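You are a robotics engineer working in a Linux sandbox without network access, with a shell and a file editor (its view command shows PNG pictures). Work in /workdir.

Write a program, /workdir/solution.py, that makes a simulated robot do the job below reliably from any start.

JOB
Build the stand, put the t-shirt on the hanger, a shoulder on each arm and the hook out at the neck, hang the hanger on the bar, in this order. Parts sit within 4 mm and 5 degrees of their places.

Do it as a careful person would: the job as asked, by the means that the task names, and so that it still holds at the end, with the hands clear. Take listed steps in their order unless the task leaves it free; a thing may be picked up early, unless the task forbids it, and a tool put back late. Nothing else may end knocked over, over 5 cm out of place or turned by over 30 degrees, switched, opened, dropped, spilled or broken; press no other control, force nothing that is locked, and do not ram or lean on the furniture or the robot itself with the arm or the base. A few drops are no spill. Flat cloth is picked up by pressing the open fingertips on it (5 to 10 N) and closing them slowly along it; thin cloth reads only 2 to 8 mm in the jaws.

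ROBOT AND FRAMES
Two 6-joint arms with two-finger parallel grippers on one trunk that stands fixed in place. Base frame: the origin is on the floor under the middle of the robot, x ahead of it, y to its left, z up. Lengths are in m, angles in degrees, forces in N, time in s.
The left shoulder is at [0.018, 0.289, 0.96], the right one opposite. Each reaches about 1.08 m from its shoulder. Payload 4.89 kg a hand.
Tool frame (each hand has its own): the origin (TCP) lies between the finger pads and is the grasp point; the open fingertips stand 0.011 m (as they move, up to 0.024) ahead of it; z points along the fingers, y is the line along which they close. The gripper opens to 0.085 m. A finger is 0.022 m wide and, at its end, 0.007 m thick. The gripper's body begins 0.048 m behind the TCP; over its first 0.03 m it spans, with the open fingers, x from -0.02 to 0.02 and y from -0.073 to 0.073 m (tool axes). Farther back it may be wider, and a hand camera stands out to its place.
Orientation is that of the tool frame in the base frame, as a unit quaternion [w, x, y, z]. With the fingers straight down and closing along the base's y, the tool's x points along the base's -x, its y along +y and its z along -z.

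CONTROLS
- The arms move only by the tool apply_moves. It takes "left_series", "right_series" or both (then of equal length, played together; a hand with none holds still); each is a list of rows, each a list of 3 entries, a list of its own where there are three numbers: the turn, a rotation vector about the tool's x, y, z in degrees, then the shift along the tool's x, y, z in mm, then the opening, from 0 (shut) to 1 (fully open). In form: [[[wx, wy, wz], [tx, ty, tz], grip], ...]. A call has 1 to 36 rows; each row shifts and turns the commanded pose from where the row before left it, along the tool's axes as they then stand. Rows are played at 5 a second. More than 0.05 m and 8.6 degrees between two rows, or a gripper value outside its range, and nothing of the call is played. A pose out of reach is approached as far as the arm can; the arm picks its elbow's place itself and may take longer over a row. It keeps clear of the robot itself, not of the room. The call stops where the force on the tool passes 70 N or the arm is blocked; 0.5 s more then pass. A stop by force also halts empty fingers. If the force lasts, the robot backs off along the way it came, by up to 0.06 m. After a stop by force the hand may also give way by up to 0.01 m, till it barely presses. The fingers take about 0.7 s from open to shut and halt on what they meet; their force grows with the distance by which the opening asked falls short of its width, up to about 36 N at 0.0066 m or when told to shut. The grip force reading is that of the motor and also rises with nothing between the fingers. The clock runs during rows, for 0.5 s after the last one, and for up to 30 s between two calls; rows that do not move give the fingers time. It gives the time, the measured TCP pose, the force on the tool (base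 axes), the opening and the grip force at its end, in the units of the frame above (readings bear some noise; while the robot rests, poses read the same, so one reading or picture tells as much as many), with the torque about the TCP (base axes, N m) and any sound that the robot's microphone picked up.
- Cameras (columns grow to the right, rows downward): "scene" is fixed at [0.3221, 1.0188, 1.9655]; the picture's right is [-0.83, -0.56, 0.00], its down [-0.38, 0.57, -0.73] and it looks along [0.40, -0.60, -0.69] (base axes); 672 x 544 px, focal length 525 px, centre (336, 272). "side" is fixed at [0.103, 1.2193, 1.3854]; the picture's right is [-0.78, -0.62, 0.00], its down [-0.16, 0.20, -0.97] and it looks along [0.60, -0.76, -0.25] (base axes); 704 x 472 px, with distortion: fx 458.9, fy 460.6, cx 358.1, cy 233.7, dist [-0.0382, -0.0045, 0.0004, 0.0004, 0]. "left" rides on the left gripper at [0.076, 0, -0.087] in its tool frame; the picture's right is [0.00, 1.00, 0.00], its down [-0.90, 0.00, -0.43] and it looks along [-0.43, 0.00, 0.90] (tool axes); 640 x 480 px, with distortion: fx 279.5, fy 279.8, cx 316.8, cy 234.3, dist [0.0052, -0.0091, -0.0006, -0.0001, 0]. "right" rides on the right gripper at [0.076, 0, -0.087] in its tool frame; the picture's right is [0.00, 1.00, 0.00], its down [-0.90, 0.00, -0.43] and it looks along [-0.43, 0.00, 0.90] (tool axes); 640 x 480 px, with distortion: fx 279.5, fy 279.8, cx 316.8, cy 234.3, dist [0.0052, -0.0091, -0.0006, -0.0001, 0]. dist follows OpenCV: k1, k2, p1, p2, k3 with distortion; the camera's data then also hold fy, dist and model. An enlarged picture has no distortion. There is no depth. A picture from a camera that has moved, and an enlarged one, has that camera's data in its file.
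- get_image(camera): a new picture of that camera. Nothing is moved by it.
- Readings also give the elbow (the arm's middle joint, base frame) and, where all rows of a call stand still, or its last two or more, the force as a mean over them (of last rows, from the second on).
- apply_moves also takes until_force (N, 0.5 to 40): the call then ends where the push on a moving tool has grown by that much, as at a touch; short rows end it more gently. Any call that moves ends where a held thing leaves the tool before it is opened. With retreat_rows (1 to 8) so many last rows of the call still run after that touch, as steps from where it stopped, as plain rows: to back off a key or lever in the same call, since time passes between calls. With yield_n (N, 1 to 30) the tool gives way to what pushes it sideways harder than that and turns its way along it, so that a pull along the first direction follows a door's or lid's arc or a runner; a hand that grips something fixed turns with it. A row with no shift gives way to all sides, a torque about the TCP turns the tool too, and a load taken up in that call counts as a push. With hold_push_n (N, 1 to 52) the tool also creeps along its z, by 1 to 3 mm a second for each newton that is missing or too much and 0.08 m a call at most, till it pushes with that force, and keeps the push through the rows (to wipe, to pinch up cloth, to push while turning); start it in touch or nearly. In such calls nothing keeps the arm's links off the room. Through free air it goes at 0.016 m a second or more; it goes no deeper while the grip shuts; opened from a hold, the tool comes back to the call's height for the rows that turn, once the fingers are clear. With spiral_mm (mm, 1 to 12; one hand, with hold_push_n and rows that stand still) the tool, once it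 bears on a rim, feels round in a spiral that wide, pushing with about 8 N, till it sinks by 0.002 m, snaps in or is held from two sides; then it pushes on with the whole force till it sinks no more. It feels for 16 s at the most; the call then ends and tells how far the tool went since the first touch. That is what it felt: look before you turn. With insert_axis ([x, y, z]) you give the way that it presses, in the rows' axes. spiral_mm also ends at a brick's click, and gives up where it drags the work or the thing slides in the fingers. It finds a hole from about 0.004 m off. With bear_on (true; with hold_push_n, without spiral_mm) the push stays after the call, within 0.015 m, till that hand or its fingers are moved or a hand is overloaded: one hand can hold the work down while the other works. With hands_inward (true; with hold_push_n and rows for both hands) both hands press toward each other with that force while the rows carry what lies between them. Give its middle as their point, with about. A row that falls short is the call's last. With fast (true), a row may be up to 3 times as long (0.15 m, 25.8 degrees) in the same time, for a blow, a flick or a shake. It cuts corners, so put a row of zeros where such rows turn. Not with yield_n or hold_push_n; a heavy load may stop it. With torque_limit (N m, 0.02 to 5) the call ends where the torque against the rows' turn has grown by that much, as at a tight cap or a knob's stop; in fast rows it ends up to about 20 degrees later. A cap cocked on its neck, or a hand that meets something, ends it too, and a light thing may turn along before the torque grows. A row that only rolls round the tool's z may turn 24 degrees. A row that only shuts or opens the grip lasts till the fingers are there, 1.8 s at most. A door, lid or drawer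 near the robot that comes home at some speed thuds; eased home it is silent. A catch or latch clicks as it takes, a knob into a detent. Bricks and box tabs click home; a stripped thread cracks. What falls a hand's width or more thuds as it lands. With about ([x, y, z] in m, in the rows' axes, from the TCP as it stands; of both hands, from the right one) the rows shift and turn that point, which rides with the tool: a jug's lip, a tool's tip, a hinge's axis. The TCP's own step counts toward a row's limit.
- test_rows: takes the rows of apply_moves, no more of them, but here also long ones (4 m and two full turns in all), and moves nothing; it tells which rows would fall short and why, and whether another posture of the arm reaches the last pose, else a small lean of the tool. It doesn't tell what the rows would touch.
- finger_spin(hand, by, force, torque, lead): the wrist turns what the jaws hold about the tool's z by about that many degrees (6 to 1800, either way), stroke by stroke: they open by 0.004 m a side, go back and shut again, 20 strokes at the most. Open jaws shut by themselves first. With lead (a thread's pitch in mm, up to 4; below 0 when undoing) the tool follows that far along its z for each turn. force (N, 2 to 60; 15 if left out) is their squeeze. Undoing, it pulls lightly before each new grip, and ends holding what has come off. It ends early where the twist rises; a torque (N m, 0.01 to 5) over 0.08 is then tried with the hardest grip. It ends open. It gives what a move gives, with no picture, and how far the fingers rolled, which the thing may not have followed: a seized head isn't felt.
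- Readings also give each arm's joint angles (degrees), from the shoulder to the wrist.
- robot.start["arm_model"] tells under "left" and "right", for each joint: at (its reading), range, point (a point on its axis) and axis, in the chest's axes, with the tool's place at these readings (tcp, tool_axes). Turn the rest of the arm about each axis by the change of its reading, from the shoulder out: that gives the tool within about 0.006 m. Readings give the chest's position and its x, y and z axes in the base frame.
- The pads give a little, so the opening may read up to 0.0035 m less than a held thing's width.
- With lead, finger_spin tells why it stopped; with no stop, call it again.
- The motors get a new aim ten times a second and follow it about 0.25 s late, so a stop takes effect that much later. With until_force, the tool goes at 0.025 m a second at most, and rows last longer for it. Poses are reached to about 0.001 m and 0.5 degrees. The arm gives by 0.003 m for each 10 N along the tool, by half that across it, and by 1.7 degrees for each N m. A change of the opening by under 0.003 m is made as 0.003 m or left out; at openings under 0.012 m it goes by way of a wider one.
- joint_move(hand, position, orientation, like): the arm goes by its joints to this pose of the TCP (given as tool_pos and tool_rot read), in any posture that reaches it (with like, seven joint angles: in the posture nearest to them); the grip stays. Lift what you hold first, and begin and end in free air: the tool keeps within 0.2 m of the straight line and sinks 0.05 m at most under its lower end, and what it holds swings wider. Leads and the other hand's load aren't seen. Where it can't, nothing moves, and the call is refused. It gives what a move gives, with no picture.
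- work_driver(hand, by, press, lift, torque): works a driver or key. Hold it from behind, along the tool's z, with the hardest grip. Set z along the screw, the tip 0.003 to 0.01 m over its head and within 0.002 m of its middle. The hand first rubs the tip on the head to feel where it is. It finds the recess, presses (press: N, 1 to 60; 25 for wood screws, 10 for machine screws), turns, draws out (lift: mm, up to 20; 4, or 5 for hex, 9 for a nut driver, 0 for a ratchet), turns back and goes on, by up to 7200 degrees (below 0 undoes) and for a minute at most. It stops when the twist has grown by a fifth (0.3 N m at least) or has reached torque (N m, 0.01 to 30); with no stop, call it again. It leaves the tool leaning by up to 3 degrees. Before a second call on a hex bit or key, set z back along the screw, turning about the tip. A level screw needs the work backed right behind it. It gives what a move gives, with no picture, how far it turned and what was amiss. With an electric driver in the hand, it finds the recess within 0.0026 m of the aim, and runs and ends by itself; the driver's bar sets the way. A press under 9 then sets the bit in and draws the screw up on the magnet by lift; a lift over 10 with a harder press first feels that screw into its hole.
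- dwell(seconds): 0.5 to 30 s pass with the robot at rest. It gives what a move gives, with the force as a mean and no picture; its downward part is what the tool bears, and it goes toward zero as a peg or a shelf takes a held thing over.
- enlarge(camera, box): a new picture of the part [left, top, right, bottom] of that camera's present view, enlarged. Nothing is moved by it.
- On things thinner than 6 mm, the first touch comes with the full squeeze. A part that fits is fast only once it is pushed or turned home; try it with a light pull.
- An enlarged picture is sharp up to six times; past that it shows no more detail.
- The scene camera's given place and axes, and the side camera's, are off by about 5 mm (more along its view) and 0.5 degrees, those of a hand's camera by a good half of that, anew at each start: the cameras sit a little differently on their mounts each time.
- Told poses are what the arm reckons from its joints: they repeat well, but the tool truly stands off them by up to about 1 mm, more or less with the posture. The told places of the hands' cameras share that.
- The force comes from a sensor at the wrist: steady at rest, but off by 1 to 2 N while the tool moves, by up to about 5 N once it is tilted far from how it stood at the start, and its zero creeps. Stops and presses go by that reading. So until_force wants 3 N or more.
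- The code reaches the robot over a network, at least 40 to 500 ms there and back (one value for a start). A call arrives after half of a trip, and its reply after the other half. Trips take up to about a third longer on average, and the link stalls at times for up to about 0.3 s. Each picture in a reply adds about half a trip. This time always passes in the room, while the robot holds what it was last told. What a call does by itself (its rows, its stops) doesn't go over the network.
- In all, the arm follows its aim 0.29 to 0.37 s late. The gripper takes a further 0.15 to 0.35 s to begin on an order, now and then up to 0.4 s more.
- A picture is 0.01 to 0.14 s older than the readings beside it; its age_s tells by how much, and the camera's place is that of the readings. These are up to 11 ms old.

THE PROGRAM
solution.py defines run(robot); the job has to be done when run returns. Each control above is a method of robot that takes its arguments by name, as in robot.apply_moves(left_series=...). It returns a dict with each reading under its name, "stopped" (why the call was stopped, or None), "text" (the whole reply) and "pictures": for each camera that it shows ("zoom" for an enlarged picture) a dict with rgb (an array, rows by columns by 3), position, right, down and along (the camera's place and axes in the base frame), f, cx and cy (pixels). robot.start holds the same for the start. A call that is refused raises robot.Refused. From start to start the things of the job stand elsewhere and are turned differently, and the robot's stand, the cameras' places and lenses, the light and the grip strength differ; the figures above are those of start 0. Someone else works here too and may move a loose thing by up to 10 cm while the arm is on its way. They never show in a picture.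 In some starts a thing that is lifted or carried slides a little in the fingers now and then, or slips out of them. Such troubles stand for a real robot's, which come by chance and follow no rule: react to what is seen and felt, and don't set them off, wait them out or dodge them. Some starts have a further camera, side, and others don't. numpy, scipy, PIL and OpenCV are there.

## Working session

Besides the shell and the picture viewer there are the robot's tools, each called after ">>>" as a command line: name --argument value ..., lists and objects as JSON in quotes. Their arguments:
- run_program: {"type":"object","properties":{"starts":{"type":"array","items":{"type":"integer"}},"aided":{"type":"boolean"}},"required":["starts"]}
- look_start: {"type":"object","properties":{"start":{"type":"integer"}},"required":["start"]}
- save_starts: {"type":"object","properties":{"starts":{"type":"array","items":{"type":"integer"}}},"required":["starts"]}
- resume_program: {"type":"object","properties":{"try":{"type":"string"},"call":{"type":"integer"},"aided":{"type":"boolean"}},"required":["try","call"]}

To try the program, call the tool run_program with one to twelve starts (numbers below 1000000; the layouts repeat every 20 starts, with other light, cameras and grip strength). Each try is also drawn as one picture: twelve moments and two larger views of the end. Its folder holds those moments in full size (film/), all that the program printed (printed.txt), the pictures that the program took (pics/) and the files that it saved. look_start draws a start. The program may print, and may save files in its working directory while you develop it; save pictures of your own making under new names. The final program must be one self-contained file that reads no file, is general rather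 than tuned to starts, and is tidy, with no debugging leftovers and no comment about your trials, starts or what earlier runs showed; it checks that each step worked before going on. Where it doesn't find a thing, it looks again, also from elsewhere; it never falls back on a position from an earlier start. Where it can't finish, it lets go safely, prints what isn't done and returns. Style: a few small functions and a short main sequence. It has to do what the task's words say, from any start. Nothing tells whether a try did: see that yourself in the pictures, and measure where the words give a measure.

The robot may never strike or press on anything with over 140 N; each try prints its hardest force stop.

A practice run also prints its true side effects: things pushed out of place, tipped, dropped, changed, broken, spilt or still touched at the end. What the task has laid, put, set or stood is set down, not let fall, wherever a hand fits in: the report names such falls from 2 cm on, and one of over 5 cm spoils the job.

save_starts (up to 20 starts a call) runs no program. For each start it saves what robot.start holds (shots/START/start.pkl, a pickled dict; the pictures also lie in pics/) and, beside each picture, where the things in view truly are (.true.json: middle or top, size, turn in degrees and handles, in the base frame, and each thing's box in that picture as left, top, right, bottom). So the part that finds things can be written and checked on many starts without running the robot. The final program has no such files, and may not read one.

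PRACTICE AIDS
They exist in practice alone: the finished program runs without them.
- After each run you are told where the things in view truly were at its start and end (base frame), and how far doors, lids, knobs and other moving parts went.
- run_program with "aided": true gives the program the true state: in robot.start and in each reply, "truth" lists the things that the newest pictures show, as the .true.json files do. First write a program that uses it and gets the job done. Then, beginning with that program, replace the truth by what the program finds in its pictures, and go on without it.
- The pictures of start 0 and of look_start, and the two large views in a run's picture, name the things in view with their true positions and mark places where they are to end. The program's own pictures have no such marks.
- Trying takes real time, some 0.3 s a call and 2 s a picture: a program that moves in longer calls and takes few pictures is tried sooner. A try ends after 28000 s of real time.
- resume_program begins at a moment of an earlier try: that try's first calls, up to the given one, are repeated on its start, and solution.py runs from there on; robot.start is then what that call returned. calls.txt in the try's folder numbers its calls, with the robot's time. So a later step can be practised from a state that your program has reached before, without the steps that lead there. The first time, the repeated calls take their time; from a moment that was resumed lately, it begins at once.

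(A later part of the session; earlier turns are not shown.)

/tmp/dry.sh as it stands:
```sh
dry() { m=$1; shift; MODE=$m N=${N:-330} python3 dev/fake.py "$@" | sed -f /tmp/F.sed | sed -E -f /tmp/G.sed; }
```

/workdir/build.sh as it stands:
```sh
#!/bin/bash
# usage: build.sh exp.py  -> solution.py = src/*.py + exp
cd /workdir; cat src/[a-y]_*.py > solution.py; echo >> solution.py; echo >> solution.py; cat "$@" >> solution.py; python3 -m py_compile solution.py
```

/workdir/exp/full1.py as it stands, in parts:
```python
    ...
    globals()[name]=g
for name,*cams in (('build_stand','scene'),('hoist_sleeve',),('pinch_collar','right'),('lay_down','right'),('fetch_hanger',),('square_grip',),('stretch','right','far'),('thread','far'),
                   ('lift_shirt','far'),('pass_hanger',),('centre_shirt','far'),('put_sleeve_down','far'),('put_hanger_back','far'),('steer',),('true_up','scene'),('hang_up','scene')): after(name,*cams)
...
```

>>> run_program --starts '[261,262,263,264,265,266]' --aided true

```text
start 261: the program ran to its end; ended at 222 s after 88 calls; force stops 0; side effects: none; picture: runs/039_start261/film.png
truly, at the start (base frame, m): rail base middle [0.846, -0.191, 0.751], turned -90.0 degrees; steel tube middle [0.82, -0.505, 0.746], turned -100.0 degrees; steel tube middle [0.805, -0.588, 0.746], turned -100.0 degrees; tube joiner middle [0.551, -0.188, 0.758], turned -159.0 degrees; side hook middle [0.736, 0.078, 0.731], turned 166.0 degrees; post head middle [0.603, -0.012, 0.756], turned -25.0 degrees; steel tube middle [0.812, -0.547, 0.746], turned -100.0 degrees; steel tube middle [0.797, -0.629, 0.746], turned -100.0 degrees; tube joiner middle [0.631, -0.283, 0.758], turned 46.0 degrees; side hook middle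 [0.606, -0.069, 0.731], turned -164.0 degrees; post head middle [0.571, -0.258, 0.756], turned 177.0 degrees; top bar middle [0.79, -0.671, 0.746], turned -10.0 degrees; end knob middle [0.754, 0.193, 0.732], turned -142.0 degrees; end knob middle [0.625, -0.143, 0.732], turned 176.0 degrees; t-shirt middle [0.629, 0.29, 0.755], its own corners (two of the hem, then the upper outer ends) [[0.596, 0.273, 0.734], [0.562, 0.302, 0.721], [0.607, 0.245, 0.721], [0.542, 0.357, 0.721]], the middle of its top edge [0.671, 0.305, 0.722], 15% lying open; hanger middle [0.984, 0.307, 0.742], turned -97.0 degrees
truly, at the end (base frame, m): rail base middle [0.846, -0.191, 0.751], turned -90.0 degrees; steel tube middle [0.82, -0.505, 0.746], turned -100.0 degrees; steel tube middle [0.805, -0.588, 0.746], turned -100.0 degrees; tube joiner middle [0.551, -0.188, 0.758], turned -159.0 degrees; side hook middle [0.736, 0.078, 0.731], turned 166.0 degrees; post head middle [0.603, -0.012, 0.756], turned -25.0 degrees; steel tube middle [0.812, -0.547, 0.746], turned -100.0 degrees; steel tube middle [0.797, -0.629, 0.746], turned -100.0 degrees; tube joiner middle [0.631, -0.283, 0.758], turned 46.0 degrees; side hook middle [0.606, -0.069, 0.731], turned -164.0 degrees; post head middle [0.571, -0.258, 0.756], turned 177.0 degrees; top bar middle [0.69, -0.118, 0.733], turned 93.0 degrees; end knob middle [0.754, 0.193, 0.732], turned -142.0 degrees; end knob middle [0.625, -0.143, 0.732], turned 176.0 degrees; t-shirt middle [0.629, 0.29, 0.755], its own corners (two of the hem, then the upper outer ends) [[0.596, 0.273, 0.734], [0.562, 0.302, 0.721], [0.607, 0.245, 0.721], [0.542, 0.357, 0.721]], the middle of its top edge [0.671, 0.305, 0.722], 15% lying open; hanger middle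 [0.984, 0.307, 0.742], turned -97.0 degrees

start 262: the program crashed; ended at 47 s after 21 calls; force stops 0; side effects: cr bar is still touched; picture: runs/039_start262/film.png
truly, at the start (base frame, m): rail base middle [0.882, -0.073, 0.751], turned -90.0 degrees; steel tube middle [0.805, -0.381, 0.746], turned -87.0 degrees; steel tube middle [0.809, -0.465, 0.746], turned -87.0 degrees; tube joiner middle [0.645, 0.21, 0.758], turned -97.0 degrees; side hook middle [0.748, 0.222, 0.731], turned 15.0 degrees; post head middle [0.697, -0.27, 0.756], turned 82.0 degrees; steel tube middle [0.807, -0.423, 0.746], turned -87.0 degrees; steel tube middle [0.811, -0.507, 0.746], turned -87.0 degrees; tube joiner middle [0.678, -0.11, 0.758], turned -131.0 degrees; side hook middle [0.686, -0.001, 0.731], turned -130.0 degrees; post head middle [0.703, -0.16, 0.756], turned 147.0 degrees; top bar middle [0.814, -0.548, 0.746], turned 3.0 degrees; end knob middle [0.597, 0.116, 0.732], turned -60.0 degrees; end knob middle [0.824, 0.264, 0.732], turned 96.0 degrees; t-shirt middle [0.729, 0.39, 0.755], its own corners (two of the hem, then the upper outer ends) [[0.696, 0.373, 0.734], [0.662, 0.402, 0.721], [0.707, 0.345, 0.721], [0.642, 0.457, 0.721]], the middle of its top edge [0.771, 0.405, 0.722], 15% lying open; hanger middle [1.046, 0.401, 0.742], turned -88.0 degrees
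truly, at the end (base frame, m): rail base middle [0.882, -0.073, 0.751], turned -90.0 degrees; steel tube middle [0.805, -0.379, 0.746], turned -87.0 degrees; steel tube middle [0.809, -0.463, 0.746], turned -87.0 degrees; tube joiner middle [0.645, 0.21, 0.758], turned -97.0 degrees; side hook middle [0.748, 0.222, 0.731], turned 15.0 degrees; post head middle [0.697, -0.27, 0.756], turned 82.0 degrees; steel tube middle [0.807, -0.421, 0.746], turned -87.0 degrees; steel tube middle [0.811, -0.505, 0.746], turned -87.0 degrees; tube joiner middle [0.678, -0.11, 0.758], turned -131.0 degrees; side hook middle [0.686, -0.001, 0.731], turned -130.0 degrees; post head middle [0.703, -0.16, 0.756], turned 147.0 degrees; top bar middle [0.813, -0.546, 0.835], turned 3.0 degrees; end knob middle [0.597, 0.116, 0.732], turned -60.0 degrees; end knob middle [0.824, 0.264, 0.732], turned 96.0 degrees; t-shirt middle [0.729, 0.39, 0.755], its own corners (two of the hem, then the upper outer ends) [[0.696, 0.373, 0.734], [0.662, 0.402, 0.721], [0.707, 0.345, 0.721], [0.642, 0.457, 0.721]], the middle of its top edge [0.771, 0.405, 0.722], 15% lying open; hanger middle [1.046, 0.401, 0.742], turned -88.0 degrees
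Traceback (most recent call last):
  File "solution.py", line 2183, in run
    hand_over(rig,h,*poses); rig.held['left']=Part('bar',rig.held['left'].pose@R)
    ~~~~~~~~~^^^^^^^^^^^^^^
TypeError: hand_over() missing 2 required positional arguments: 'giving' and 'taking'

start 263: the program ran to its end; ended at 149 s after 58 calls; force stops 0; side effects: none; picture: runs/039_start263/film.png
truly, at the start (base frame, m): rail base middle [0.856, 0.036, 0.751], turned -79.0 degrees; steel tube middle [0.825, -0.268, 0.746], turned -99.0 degrees; steel tube middle [0.812, -0.351, 0.746], turned -99.0 degrees; tube joiner middle [0.606, -0.311, 0.758], turned 42.0 degrees; side hook middle [0.599, 0.352, 0.731], turned 38.0 degrees; post head middle [0.652, -0.025, 0.756], turned 159.0 degrees; steel tube middle [0.819, -0.31, 0.746], turned -99.0 degrees; steel tube middle [0.806, -0.393, 0.746], turned -99.0 degrees; tube joiner middle [0.615, -0.198, 0.758], turned 77.0 degrees; side hook middle [0.618, 0.165, 0.731], turned -11.0 degrees; post head middle [0.595, 0.042, 0.756], turned -31.0 degrees; top bar middle [0.8, -0.434, 0.746], turned -9.0 degrees; end knob middle [0.589, -0.108, 0.732], turned -118.0 degrees; end knob middle [0.762, 0.325, 0.732], turned -164.0 degrees; t-shirt middle [0.679, 0.49, 0.755], its own corners (two of the hem, then the upper outer ends) [[0.646, 0.473, 0.734], [0.612, 0.502, 0.721], [0.657, 0.445, 0.721], [0.592, 0.557, 0.721]], the middle of its top edge [0.721, 0.505, 0.722], 15% lying open; hanger middle [0.987, 0.521, 0.742], turned -107.0 degrees
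truly, at the end (base frame, m): rail base middle [0.856, 0.036, 0.751], turned -79.0 degrees; steel tube middle [0.825, -0.268, 0.746], turned -99.0 degrees; steel tube middle [0.812, -0.351, 0.746], turned -99.0 degrees; tube joiner middle [0.606, -0.311, 0.758], turned 42.0 degrees; side hook middle [0.599, 0.352, 0.731], turned 38.0 degrees; post head middle [0.652, -0.025, 0.756], turned 159.0 degrees; steel tube middle [0.819, -0.31, 0.746], turned -99.0 degrees; steel tube middle [0.806, -0.393, 0.746], turned -99.0 degrees; tube joiner middle [0.615, -0.198, 0.758], turned 77.0 degrees; side hook middle [0.618, 0.165, 0.731], turned -11.0 degrees; post head middle [0.595, 0.042, 0.756], turned -31.0 degrees; top bar middle [0.696, 0.124, 0.733], turned 109.0 degrees; end knob middle [0.589, -0.108, 0.732], turned -118.0 degrees; end knob middle [0.762, 0.325, 0.732], turned -164.0 degrees; t-shirt middle [0.679, 0.49, 0.755], its own corners (two of the hem, then the upper outer ends) [[0.646, 0.473, 0.734], [0.612, 0.502, 0.721], [0.657, 0.445, 0.721], [0.592, 0.557, 0.721]], the middle of its top edge [0.721, 0.505, 0.722], 15% lying open; hanger middle [0.987, 0.521, 0.742], turned -107.0 degrees

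start 264: the program ran to its end; ended at 173 s after 73 calls; force stops 0; side effects: none; picture: runs/039_start264/film.png
truly, at the start (base frame, m): rail base middle [0.903, 0.053, 0.751], turned -89.0 degrees; steel tube middle [0.798, -0.306, 0.746], turned -73.0 degrees; steel tube middle [0.823, -0.387, 0.746], turned -73.0 degrees; tube joiner middle [0.692, 0.142, 0.758], turned -144.0 degrees; side hook middle [0.766, 0.363, 0.731], turned -19.0 degrees; post head middle [0.738, 0.077, 0.756], turned 136.0 degrees; steel tube middle [0.811, -0.346, 0.746], turned -73.0 degrees; steel tube middle [0.835, -0.427, 0.746], turned -73.0 degrees; tube joiner middle [0.628, -0.214, 0.758], turned 175.0 degrees; side hook middle [0.702, 0.224, 0.731], turned -145.0 degrees; post head middle [0.597, 0.065, 0.756], turned -86.0 degrees; top bar middle [0.847, -0.467, 0.746], turned 17.0 degrees; end knob middle [0.613, 0.303, 0.732], turned -159.0 degrees; end knob middle [0.607, 0.23, 0.732], turned 34.0 degrees; t-shirt middle [0.679, 0.49, 0.755], its own corners (two of the hem, then the upper outer ends) [[0.646, 0.473, 0.734], [0.612, 0.502, 0.721], [0.657, 0.445, 0.721], [0.592, 0.557, 0.721]], the middle of its top edge [0.721, 0.505, 0.722], 15% lying open; hanger middle [1.018, 0.514, 0.742], turned -68.0 degrees
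truly, at the end (base frame, m): rail base middle [0.903, 0.053, 0.751], turned -89.0 degrees; steel tube middle [0.798, -0.306, 0.746], turned -73.0 degrees; steel tube middle [0.823, -0.386, 0.746], turned -73.0 degrees; tube joiner middle [0.695, 0.142, 0.758], turned -147.0 degrees; side hook middle [0.766, 0.363, 0.731], turned -19.0 degrees; post head middle [0.738, 0.077, 0.756], turned 136.0 degrees; steel tube middle [0.811, -0.346, 0.746], turned -73.0 degrees; steel tube middle [0.835, -0.427, 0.746], turned -73.0 degrees; tube joiner middle [0.628, -0.214, 0.758], turned 175.0 degrees; side hook middle [0.707, 0.225, 0.731], turned -138.0 degrees; post head middle [0.597, 0.065, 0.756], turned -86.0 degrees; top bar middle [0.699, 0.003, 0.733], turned 101.0 degrees; end knob middle [0.613, 0.303, 0.732], turned -159.0 degrees; end knob middle [0.607, 0.23, 0.732], turned 34.0 degrees; t-shirt middle [0.679, 0.49, 0.755], its own corners (two of the hem, then the upper outer ends) [[0.646, 0.473, 0.734], [0.612, 0.502, 0.721], [0.657, 0.445, 0.721], [0.592, 0.557, 0.721]], the middle of its top edge [0.721, 0.505, 0.722], 15% lying open; hanger middle [1.018, 0.514, 0.742], turned -68.0 degrees

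start 265: the program crashed; ended at 43 s after 21 calls; force stops 0; side effects: cr bar is still touched; picture: runs/039_start265/film.png
truly, at the start (base frame, m): rail base middle [0.908, -0.017, 0.751], turned -83.0 degrees; steel tube middle [0.872, -0.32, 0.746], turned -98.0 degrees; steel tube middle [0.861, -0.403, 0.746], turned -98.0 degrees; tube joiner middle [0.694, 0.034, 0.758], turned 9.0 degrees; side hook middle [0.615, 0.236, 0.731], turned -180.0 degrees; post head middle [0.614, -0.2, 0.756], turned 49.0 degrees; steel tube middle [0.867, -0.361, 0.746], turned -98.0 degrees; steel tube middle [0.856, -0.444, 0.746], turned -98.0 degrees; tube joiner middle [0.613, -0.261, 0.758], turned -115.0 degrees; side hook middle [0.623, 0.055, 0.731], turned -76.0 degrees; post head middle [0.714, -0.09, 0.756], turned 58.0 degrees; top bar middle [0.85, -0.486, 0.746], turned -8.0 degrees; end knob middle [0.699, -0.149, 0.732], turned -68.0 degrees; end knob middle [0.773, 0.318, 0.732], turned 126.0 degrees; t-shirt middle [0.679, 0.44, 0.755], its own corners (two of the hem, then the upper outer ends) [[0.646, 0.423, 0.734], [0.612, 0.452, 0.721], [0.657, 0.395, 0.721], [0.592, 0.507, 0.721]], the middle of its top edge [0.721, 0.455, 0.722], 15% lying open; hanger middle [0.959, 0.437, 0.742], turned -82.0 degrees
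truly, at the end (base frame, m): rail base middle [0.908, -0.017, 0.751], turned -83.0 degrees; steel tube middle [0.872, -0.32, 0.746], turned -98.0 degrees; steel tube middle [0.861, -0.403, 0.746], turned -98.0 degrees; tube joiner middle [0.694, 0.034, 0.758], turned 9.0 degrees; side hook middle [0.615, 0.236, 0.731], turned -180.0 degrees; post head middle [0.614, -0.2, 0.756], turned 49.0 degrees; steel tube middle [0.867, -0.361, 0.746], turned -98.0 degrees; steel tube middle [0.856, -0.444, 0.746], turned -98.0 degrees; tube joiner middle [0.613, -0.261, 0.758], turned -115.0 degrees; side hook middle [0.623, 0.055, 0.731], turned -76.0 degrees; post head middle [0.714, -0.09, 0.756], turned 58.0 degrees; top bar middle [0.85, -0.485, 0.836], turned -8.0 degrees; end knob middle [0.699, -0.149, 0.732], turned -68.0 degrees; end knob middle [0.773, 0.318, 0.732], turned 126.0 degrees; t-shirt middle [0.679, 0.44, 0.755], its own corners (two of the hem, then the upper outer ends) [[0.646, 0.423, 0.734], [0.612, 0.452, 0.721], [0.657, 0.395, 0.721], [0.592, 0.507, 0.721]], the middle of its top edge [0.721, 0.455, 0.722], 15% lying open; hanger middle [0.959, 0.437, 0.742], turned -82.0 degrees
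Traceback (most recent call last):
  File "solution.py", line 2183, in run
    hand_over(rig,h,*poses); rig.held['left']=Part('bar',rig.held['left'].pose@R)
    ~~~~~~~~~^^^^^^^^^^^^^^
TypeError: hand_over() missing 2 required positional arguments: 'giving' and 'taking'

start 266: the program ran to its end; ended at 135 s after 57 calls; force stops 0; side effects: none; picture: runs/039_start266/film.png
truly, at the start (base frame, m): rail base middle [0.947, -0.068, 0.751], turned -85.0 degrees; steel tube middle [0.824, -0.35, 0.746], turned -92.0 degrees; steel tube middle [0.82, -0.433, 0.746], turned -92.0 degrees; tube joiner middle [0.763, -0.196, 0.758], turned 134.0 degrees; side hook middle [0.676, 0.257, 0.731], turned -161.0 degrees; post head middle [0.666, -0.204, 0.756], turned 33.0 degrees; steel tube middle [0.822, -0.391, 0.746], turned -92.0 degrees; steel tube middle [0.819, -0.475, 0.746], turned -92.0 degrees; tube joiner middle [0.695, -0.109, 0.758], turned 95.0 degrees; side hook middle [0.73, 0.014, 0.731], turned -164.0 degrees; post head middle [0.61, 0.024, 0.756], turned 55.0 degrees; top bar middle [0.817, -0.517, 0.746], turned -2.0 degrees; end knob middle [0.83, 0.294, 0.732], turned 112.0 degrees; end knob middle [0.679, 0.164, 0.732], turned -95.0 degrees; t-shirt middle [0.729, 0.39, 0.755], its own corners (two of the hem, then the upper outer ends) [[0.696, 0.373, 0.734], [0.662, 0.402, 0.721], [0.707, 0.345, 0.721], [0.642, 0.457, 0.721]], the middle of its top edge [0.771, 0.405, 0.722], 15% lying open; hanger middle [1.007, 0.406, 0.742], turned -90.0 degrees
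truly, at the end (base frame, m): rail base middle [0.947, -0.068, 0.751], turned -85.0 degrees; steel tube middle [0.824, -0.349, 0.746], turned -92.0 degrees; steel tube middle [0.82, -0.433, 0.746], turned -92.0 degrees; tube joiner middle [0.763, -0.196, 0.758], turned 134.0 degrees; side hook middle [0.678, 0.261, 0.731], turned -160.0 degrees; post head middle [0.666, -0.204, 0.756], turned 33.0 degrees; steel tube middle [0.822, -0.391, 0.746], turned -92.0 degrees; steel tube middle [0.819, -0.475, 0.746], turned -92.0 degrees; tube joiner middle [0.695, -0.109, 0.758], turned 95.0 degrees; side hook middle [0.733, 0.015, 0.731], turned -164.0 degrees; post head middle [0.61, 0.024, 0.756], turned 55.0 degrees; top bar middle [0.724, 0.061, 0.736], turned 105.0 degrees; end knob middle [0.83, 0.294, 0.732], turned 112.0 degrees; end knob middle [0.646, 0.161, 0.732], turned 176.0 degrees; t-shirt middle [0.729, 0.39, 0.755], its own corners (two of the hem, then the upper outer ends) [[0.696, 0.373, 0.734], [0.662, 0.402, 0.721], [0.707, 0.345, 0.721], [0.642, 0.457, 0.721]], the middle of its top edge [0.771, 0.405, 0.722], 15% lying open; hanger middle [1.007, 0.406, 0.742], turned -90.0 degrees
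```

```bash
cd /workdir; grep -E '##|!!|stop' runs/039*/log.txt | sed 's/log.txt.\[..:..:..//' | cut -c10-220
```

```text
start261/ t=119.3] ## roll 14 ease 1.00 
start261/ t=154.5] ## measured (np.float64(23.3), np.float64(0.164)) #3:70 28 75 75
start261/ t=196.7] ## after (np.float64(6.0), np.float64(0.161)) ok True #7:79 82
start262/ t=47.0] ## roll -35 ease 0.00 
start263/ t=45.1] ## roll 60 ease 1.00 
start263/ t=74.6] ## measured (np.float64(67.6), np.float64(0.164)) #3:32 41 31 87 90
start263/ t=124.9] ## after (np.float64(1.6), np.float64(0.161)) ok True #8:90 90
start264/ t=68.7] ## roll 90 ease 1.00 
start264/ t=104.4] ## measured (np.float64(99.8), np.float64(0.159)) #3:39 37 40 40 84 96
start264/ t=149.1] ## after (np.float64(-3.2), np.float64(0.161)) ok True #9:85 88
start265/ t=43.2] ## roll -60 ease 0.00 
start266/ t=45.9] ## roll 25 ease 1.00 
start266/ t=69.1] ## measured (np.float64(33.7), np.float64(0.163)) #3:43 28 80 78
start266/ t=110.6] ## after (np.float64(-3.2), np.float64(0.16)) ok True #7:77 78
```

```bash
cd /workdir && cut -c11-150 runs/039_start261/log.txt | head -12; cut -c11-150 runs/039_start264/log.txt | head -6; head -52 runs/039_start261/calls.txt | paste - - - - - -; sed -n '1,/^def outline/p' src/f_see.py
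```

```text
t=1.0] cal 0.0,-1.5,1.6 #1:83
t=3.1] cal 1.9,0.8,-1.1 #2:83
t=119.3] pick right bar 0.94 err [0,1,0] y-10 t8 gap 0.0151 
t=119.3] ## roll 14 ease 1.00 
t=154.5] ## measured (np.float64(23.3), np.float64(0.164)) #3:70 28 75 75
t=196.7] ## after (np.float64(6.0), np.float64(0.161)) ok True #7:79 82
t=1.0] cal 4.5,1.7,0.5 #1:82
t=2.6] cal 3.8,-0.6,-4.4 #2:79
t=34.3]   not at its place: bar [-330,-99,-18] y17 t8 found 0 
t=43.4]   not at its place: bar [-333,-99,-18] y17 t8 found 0 
t=52.5]   not at its place: bar [-333,-100,-18] y17 t8 found 0 
t=68.7] pick right bar 0.93 err [0,0,0] y17 t8 gap 0.0151 
1 1.0 s apply_moves	2 1.4 s enlarge	3 3.1 s apply_moves	4 3.4 s enlarge	5 7.2 s apply_moves	6 10.3 s apply_moves
7 10.7 s get_image	8 13.5 s apply_moves	9 13.8 s get_image	10 15.9 s apply_moves	11 19.1 s apply_moves	12 19.5 s get_image
13 22.2 s apply_moves	14 22.5 s get_image	15 24.6 s apply_moves	16 34.2 s apply_moves	17 34.5 s get_image	18 37.9 s apply_moves
19 38.5 s get_image	20 40.7 s apply_moves	21 44.5 s apply_moves	22 44.8 s get_image	23 48.2 s apply_moves	24 48.5 s get_image
25 50.6 s apply_moves	26 60.3 s apply_moves	27 60.6 s get_image	28 64.0 s apply_moves	29 64.3 s get_image	30 66.4 s apply_moves
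31 69.6 s apply_moves	32 69.9 s get_image	33 72.6 s apply_moves	34 73.0 s get_image	35 74.7 s apply_moves	36 83.0 s apply_moves
37 83.4 s get_image	38 86.8 s apply_moves	39 87.1 s get_image	40 89.2 s apply_moves	41 93.0 s apply_moves	42 93.3 s get_image
43 96.0 s apply_moves	44 96.3 s get_image	45 98.8 s apply_moves	46 107.3 s apply_moves	47 107.6 s enlarge	48 111.4 s apply_moves
49 115.5 s apply_moves	50 117.2 s apply_moves	51 119.3 s apply_moves	52 127.7 s apply_moves		


# ---------------------------------------------------------------- reading pictures

WOOD = np.array([1.0, 0.637, 0.44], np.float32)
JOINER_TOP = [rod(0.075, 0.076, 0.0125)]  # seen from above, a joiner's wall mirrors the table


def balanced(pic):
    """The picture with the light's colour and strength taken out, judged by the table's wood."""
    rgb = cv2.GaussianBlur(pic['rgb'].astype(np.float32), (0, 0), 0.7)
    some = rgb[::4, ::4].reshape(-1, 3)
    some = some[(some[:, 0] > 1.35 * some[:, 1]) & (some[:, 1] > 1.25 * some[:, 2]) & (some[:, 0] > 40)]
    return rgb * WOOD / (np.median(some, 0) if len(some) > 200 else 130 * WOOD)


def colours(rgb):
    r, g, b = np.moveaxis(rgb, -1, 0)
    grey, purple = (g > 0.86 * r) & (b > 0.86 * g), (g < 0.86 * r) & (b > 0.96 * g)
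    cloth = purple & (g < 0.68 * r) & (r < 0.95)
    black = (r < 0.42) & ~cloth | (r < 0.6) & grey
    return {'table': (b < 0.96 * g) & (g < 0.86 * r) & ~black, 'black': black, 'grey': grey & (g > 0.4),
            'white': grey & (g > 0.72), 'pink': purple & ~cloth & (r > 0.7), 'cloth': cloth, 'purple': purple,
            'rack': (g > 0.76 * r) & (g < 0.86 * r) & (b < 0.77 * g) & (r > 0.8)}


def sample(image, pixels):
    flat = pixels.reshape(-1, 2).astype(np.float32)
    flat = np.resize(flat, (-(-len(flat) // 1000), 1000, 2))
    values = cv2.remap(image, flat[..., 0], flat[..., 1], cv2.INTER_LINEAR)
    return values.reshape((-1,) + image.shape[2:])[:pixels.size // 2].reshape(pixels.shape[:-1] + image.shape[2:])


class TopView:
    """Pictures redrawn as a map of a level plane: for each colour, the share of them that show it."""

    def __init__(self, pics, centre, half, pixel):
        self.pixel, self.eye = pixel, pics[0]['position']
        self.corner = np.array(centre) - [half[0], half[1], 0]
        self.grid = self.point(np.stack(np.meshgrid(np.arange(2 * half[1] / pixel), np.arange(2 * half[0] / pixel)), -1))
        self.seen, sums = 0, {}
        for pic in pics:
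            pixels = project(pic, self.grid)
            clear = sample(pic['clear'], pixels) > 0.99
            self.seen = self.seen + clear
            for name, mask in colours(sample(balanced(pic), pixels)).items():
                sums[name] = sums.get(name, 0) + (mask & clear)
        self.share = {name: (s / np.maximum(self.seen, 1)).astype(np.float32) for name, s in sums.items()}

    def point(self, pixels):
        return self.corner + self.pixel * (np.asarray(pixels)[..., 1:] * X + np.asarray(pixels)[..., :1] * Y)

    def pixels(self, points):
        """Where the first picture's camera sees points on the map."""
        rays_ = points - self.eye
        hits = self.eye + rays_ * (self.corner[2] - self.eye[2]) / rays_[..., 2:]
        return (hits - self.corner)[..., 1::-1] / self.pixel

    def figure(self, colour, strokes, yaws):
        """For each place, the best match of a flat figure of strokes (from, to, width) and its yaw."""
        reach = int(max(np.linalg.norm(end) for s in strokes for end in s[:2]) / self.pixel + 0.04 / self.pixel)
        best, best_yaw = np.zeros((2,) + self.seen.shape)
        for yaw in yaws:
            inner, gap, outer = np.zeros((3, 2 * reach + 1, 2 * reach + 1), np.float32)
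            for a, b, width in strokes:
                ends = np.round((np.array([a, b]) @ turn(Z, yaw)[1::-1, :2].T / self.pixel + reach) * 16).astype(int).tolist()
                for canvas, more in ((inner, 0), (gap, 0.012), (outer, 0.028)):
                    cv2.line(canvas, *ends, 1, max(1, round((width + more) / self.pixel)), shift=4)
            kernel = inner / inner.sum() - (outer - gap) / (outer - gap).sum()
            score = cv2.filter2D(self.share[colour], -1, kernel, borderType=cv2.BORDER_CONSTANT)
            best_yaw[score > best] = yaw
            best = np.maximum(best, score)
        return best, best_yaw

    def peak(self, scores, yaws):
        _, top, _, at = cv2.minMaxLoc(scores)
        return top, frame(self.point(at), turn(Z, yaws[at[::-1]]))

    def without(self, colour, balls):
        """A colour's map with the places of the balls wiped out."""
        share = self.share[colour].copy()
        for ball in balls:
            cv2.circle(share, np.round((ball[:2] - self.corner[:2])[::-1] / self.pixel).astype(int).tolist(), round(ball[3] / self.pixel), 0, -1)
        return share

    def strip(self, colour, T, length, width):
        """A colour's share on a millimetre grid along the x axis of T."""
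        grid = np.stack(np.meshgrid(np.arange(-width / 2, width / 2 + 5e-4, 0.001), np.arange(-length / 2, length / 2 + 5e-4, 0.001), 0), -1)
        return sample(self.share[colour], (placed(T, grid[:, :, 0, [1, 0, 2]]) - self.corner)[..., 1::-1] / self.pixel)


def rod_along(view, T, scale):
    """(misfit in mm, kind, pose of its middle) of the tube or bar that best matches what lies along the x axis of T."""
    grey, black, table = (view.strip(colour, T, 0.6, 0.028) for colour in ('grey', 'black', 'table'))
    eye = black.sum(1) > 13
    steel = (ndimage.uniform_filter1d(grey.sum(1), 7) > 5) & ~eye
    along, matches = np.arange(-300, 301), []
    for kind, half, beyond in (('tube', 167, ~steel & (table.sum(1) > 14)), ('bar', 187, eye)):
        body, ends = abs(along) * scale < half, abs(abs(along) * scale - half - 13) < 12
        misfit = np.convolve(~steel * 1, body, 'same') + np.convolve(~beyond * 1, ends, 'same')
        least = misfit[200:401].min()
        matches.append((least, kind, np.flatnonzero(misfit[200:401] <= least + 3).mean() - 100))
    misfit, kind, middle = min(matches)
    weights = steel & (abs(along - middle) < 160) & (grey.sum(1) < 23)
    slope, side = np.polyfit(along - middle, grey @ np.arange(-14, 15) / (grey.sum(1) + 1e-3), 1, w=weights + 1e-3)
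    return misfit, kind, T @ frame([middle / 1000, side / 1000, 0], turn(Z, np.degrees(slope)))


def rods(view):
    """The tubes and the bar that a map at the rack's height shows."""
    scores, yaws = view.figure('grey', [((-0.16, 0), (0.16, 0), 0.008)], range(-90, 90, 2))
    found = []
    while (peak := view.peak(scores, yaws))[0] > 0.72:
        T = peak[1]
        local = np.abs((view.grid - T[:3, 3]) @ T[:3, :3])
        scores[(local[..., 0] < 0.3) & (local[..., 1] < 0.025)] = 0
        on_rack = view.strip('rack', T, 0.3, 0.05).mean() >= 0.01
        scale = 1 if on_rack else (view.eye[2] - TABLE - 0.008) / (view.eye[2] - T[2, 3])
        misfit, kind, T = rod_along(view, T, scale)
        T[:3, 3] = view.eye + scale * (T[:3, 3] - view.eye)
        if misfit < 40:
            found.append(Part(kind, T @ (frame(-0.1675 * X, turn(Y, 90)) if kind == 'tube' else frame(-0.008 * Z)), 1 - misfit / 100))
    return found


def matched(view, blob, corner, solids, T):
    """Shifts a part until its outline has the blob's centre; returns their overlap and the pose."""
    rings = [np.vstack([end + r * spokes(b - a, 14) for end in (a, b)]) for a, b, r in solids]
    middle = (solids[0][0] + solids[0][1]) / 2
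    centre = np.array(ndimage.center_of_mass(blob))[::-1]
    T = shifted(T, (view.point(centre + corner) - view.point(view.pixels(placed(T, middle)))) * [1, 1, 0])
    for _ in range(3):
        drawn = np.zeros(blob.shape, np.uint8)
        for ring in rings:
            cv2.fillConvexPoly(drawn, cv2.convexHull(np.round((view.pixels(placed(T, ring)) - corner) * 16).astype(np.int32)), 1, shift=4)
        m = cv2.moments(drawn)
        if not m['m00']:
            return 0.0, T
        off = (centre - [m['m10'] / m['m00'], m['m01'] / m['m00']]) * view.pixel
        T = shifted(T, np.r_[off[::-1], 0] * (view.eye[2] - placed(T, middle)[2]) / (view.eye[2] - view.corner[2]))
    return (blob & (drawn > 0)).sum() / (blob | (drawn > 0)).sum(), T


def distinct(parts, apart):
    kept = []
    for part in sorted(parts, key=lambda p: -p.score):
        if all(np.linalg.norm(part.middle - other.middle) > apart for other in kept):
            kept.append(part)
    return kept


def small_parts(view, least=0.62):
    """The small parts that a one-picture map shows, each with at least that overlap of model and blob."""
    found = []
    for colour, kinds in KINDS.items():
        grain = np.ones((max(2, round(0.002 / view.pixel)) | 1,) * 2, np.uint8)
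        mask = cv2.morphologyEx(view.share[colour], cv2.MORPH_CLOSE, grain) > 0
        labels, _ = ndimage.label(mask)
        for k, box in enumerate(ndimage.find_objects(labels), 1):
            box = tuple(slice(max(s.start - int(0.015 / view.pixel), 0), s.stop + int(0.015 / view.pixel)) for s in box)
            blob = ndimage.binary_fill_holes(labels[box] == k)
            rim = ndimage.binary_dilation(blob, iterations=int(0.005 / view.pixel)) & ~blob
            ground = view.share['table'][box] + view.share['grey'][box] * (colour == 'pink')
            if not 3e-4 < blob.sum() * view.pixel ** 2 < 4e-3 or view.seen[box][rim].mean() < 0.95 or ground[rim].mean() < 0.4:
                continue
            if colour == 'purple' and view.share['pink'][box][blob].mean() < 0.3:
                continue

            def attempt(kind, rest, yaw):
                T = frame(view.point([box[1].start, box[0].start]) * [1, 1, 0] + TABLE * Z, turn(Z, yaw)) @ rest
                shapes = [SOLIDS[kind]] + ([JOINER_TOP] if kind == 'joiner' and rest[2, 2] > 0.9 else [])
                return *max((matched(view, blob, [box[1].start, box[0].start], shape, T) for shape in shapes), key=lambda m: m[0]), kind, rest, yaw

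            tries = [attempt(kind, rest, yaw) for kind in kinds for rest in RESTS[kind]
                     for yaw in range(0, 360, 20 if kind == 'hook' or rest[2, 2] < 0.9 else 360)]
            tries = sorted(tries, key=lambda t: -t[0])[:4]
            for step in (7, 3, 1):
                tries = [max([t] + [attempt(*t[2:4], t[4] + s) for s in (-step, step)], key=lambda t: t[0]) for t in tries]
            overlap, T, kind = max(tries, key=lambda t: t[0] + 0.03 * (t[3] is RESTS[t[2]][0]))[:3]
            if overlap > least:
                found.append(Part(kind, T, overlap))
    return distinct(found, 0.02)


def outline(eye, T, rims):
```

```bash
cd /workdir && sed -i "s/('stretch','right','far'),/('stretch','right','far'),('free_tip',),/" exp/full1.py && cp -r src dev/src_040 && ./build.sh exp/dev.py exp/as3.py exp/full1.py && . /tmp/dry.sh && (N=200 dry full 12 13 19 & N=200 dry nothread 1 2; wait)
```

```text
1 ok 251.8 calls 94 cpu 3 0.82] None at [ -8.28  45.5   51.13 111.43  87.52  -9.31]: ''
the left hand cannot reach [1.01 0.3  0.82]; not done: put the shirt on the hanger, hang the hanger on the bar, set the loaded stand true

2 ok 253.8 calls 94 cpu 3 0.82] None at [-13.23  55.8   32.19 102.82  87.66  -8.76]: ''
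the left hand cannot reach [1.07 0.4  0.82]; not done: put the shirt on the hanger, hang the hanger on the bar, set the loaded stand true

12 ok 938.0 calls 362 cpu 6 025 left things 0; s <hang_up> at 0.00 5 <true_up> the job is done

13 ok 947.1 calls 363 cpu 8 025 left things 0; s <hang_up> at 0.00 5 <true_up> the job is done

19 ok 964.3 calls 363 cpu 10 025 left things 0; s <hang_up> at 0.00 5 <true_up> the job is done
```

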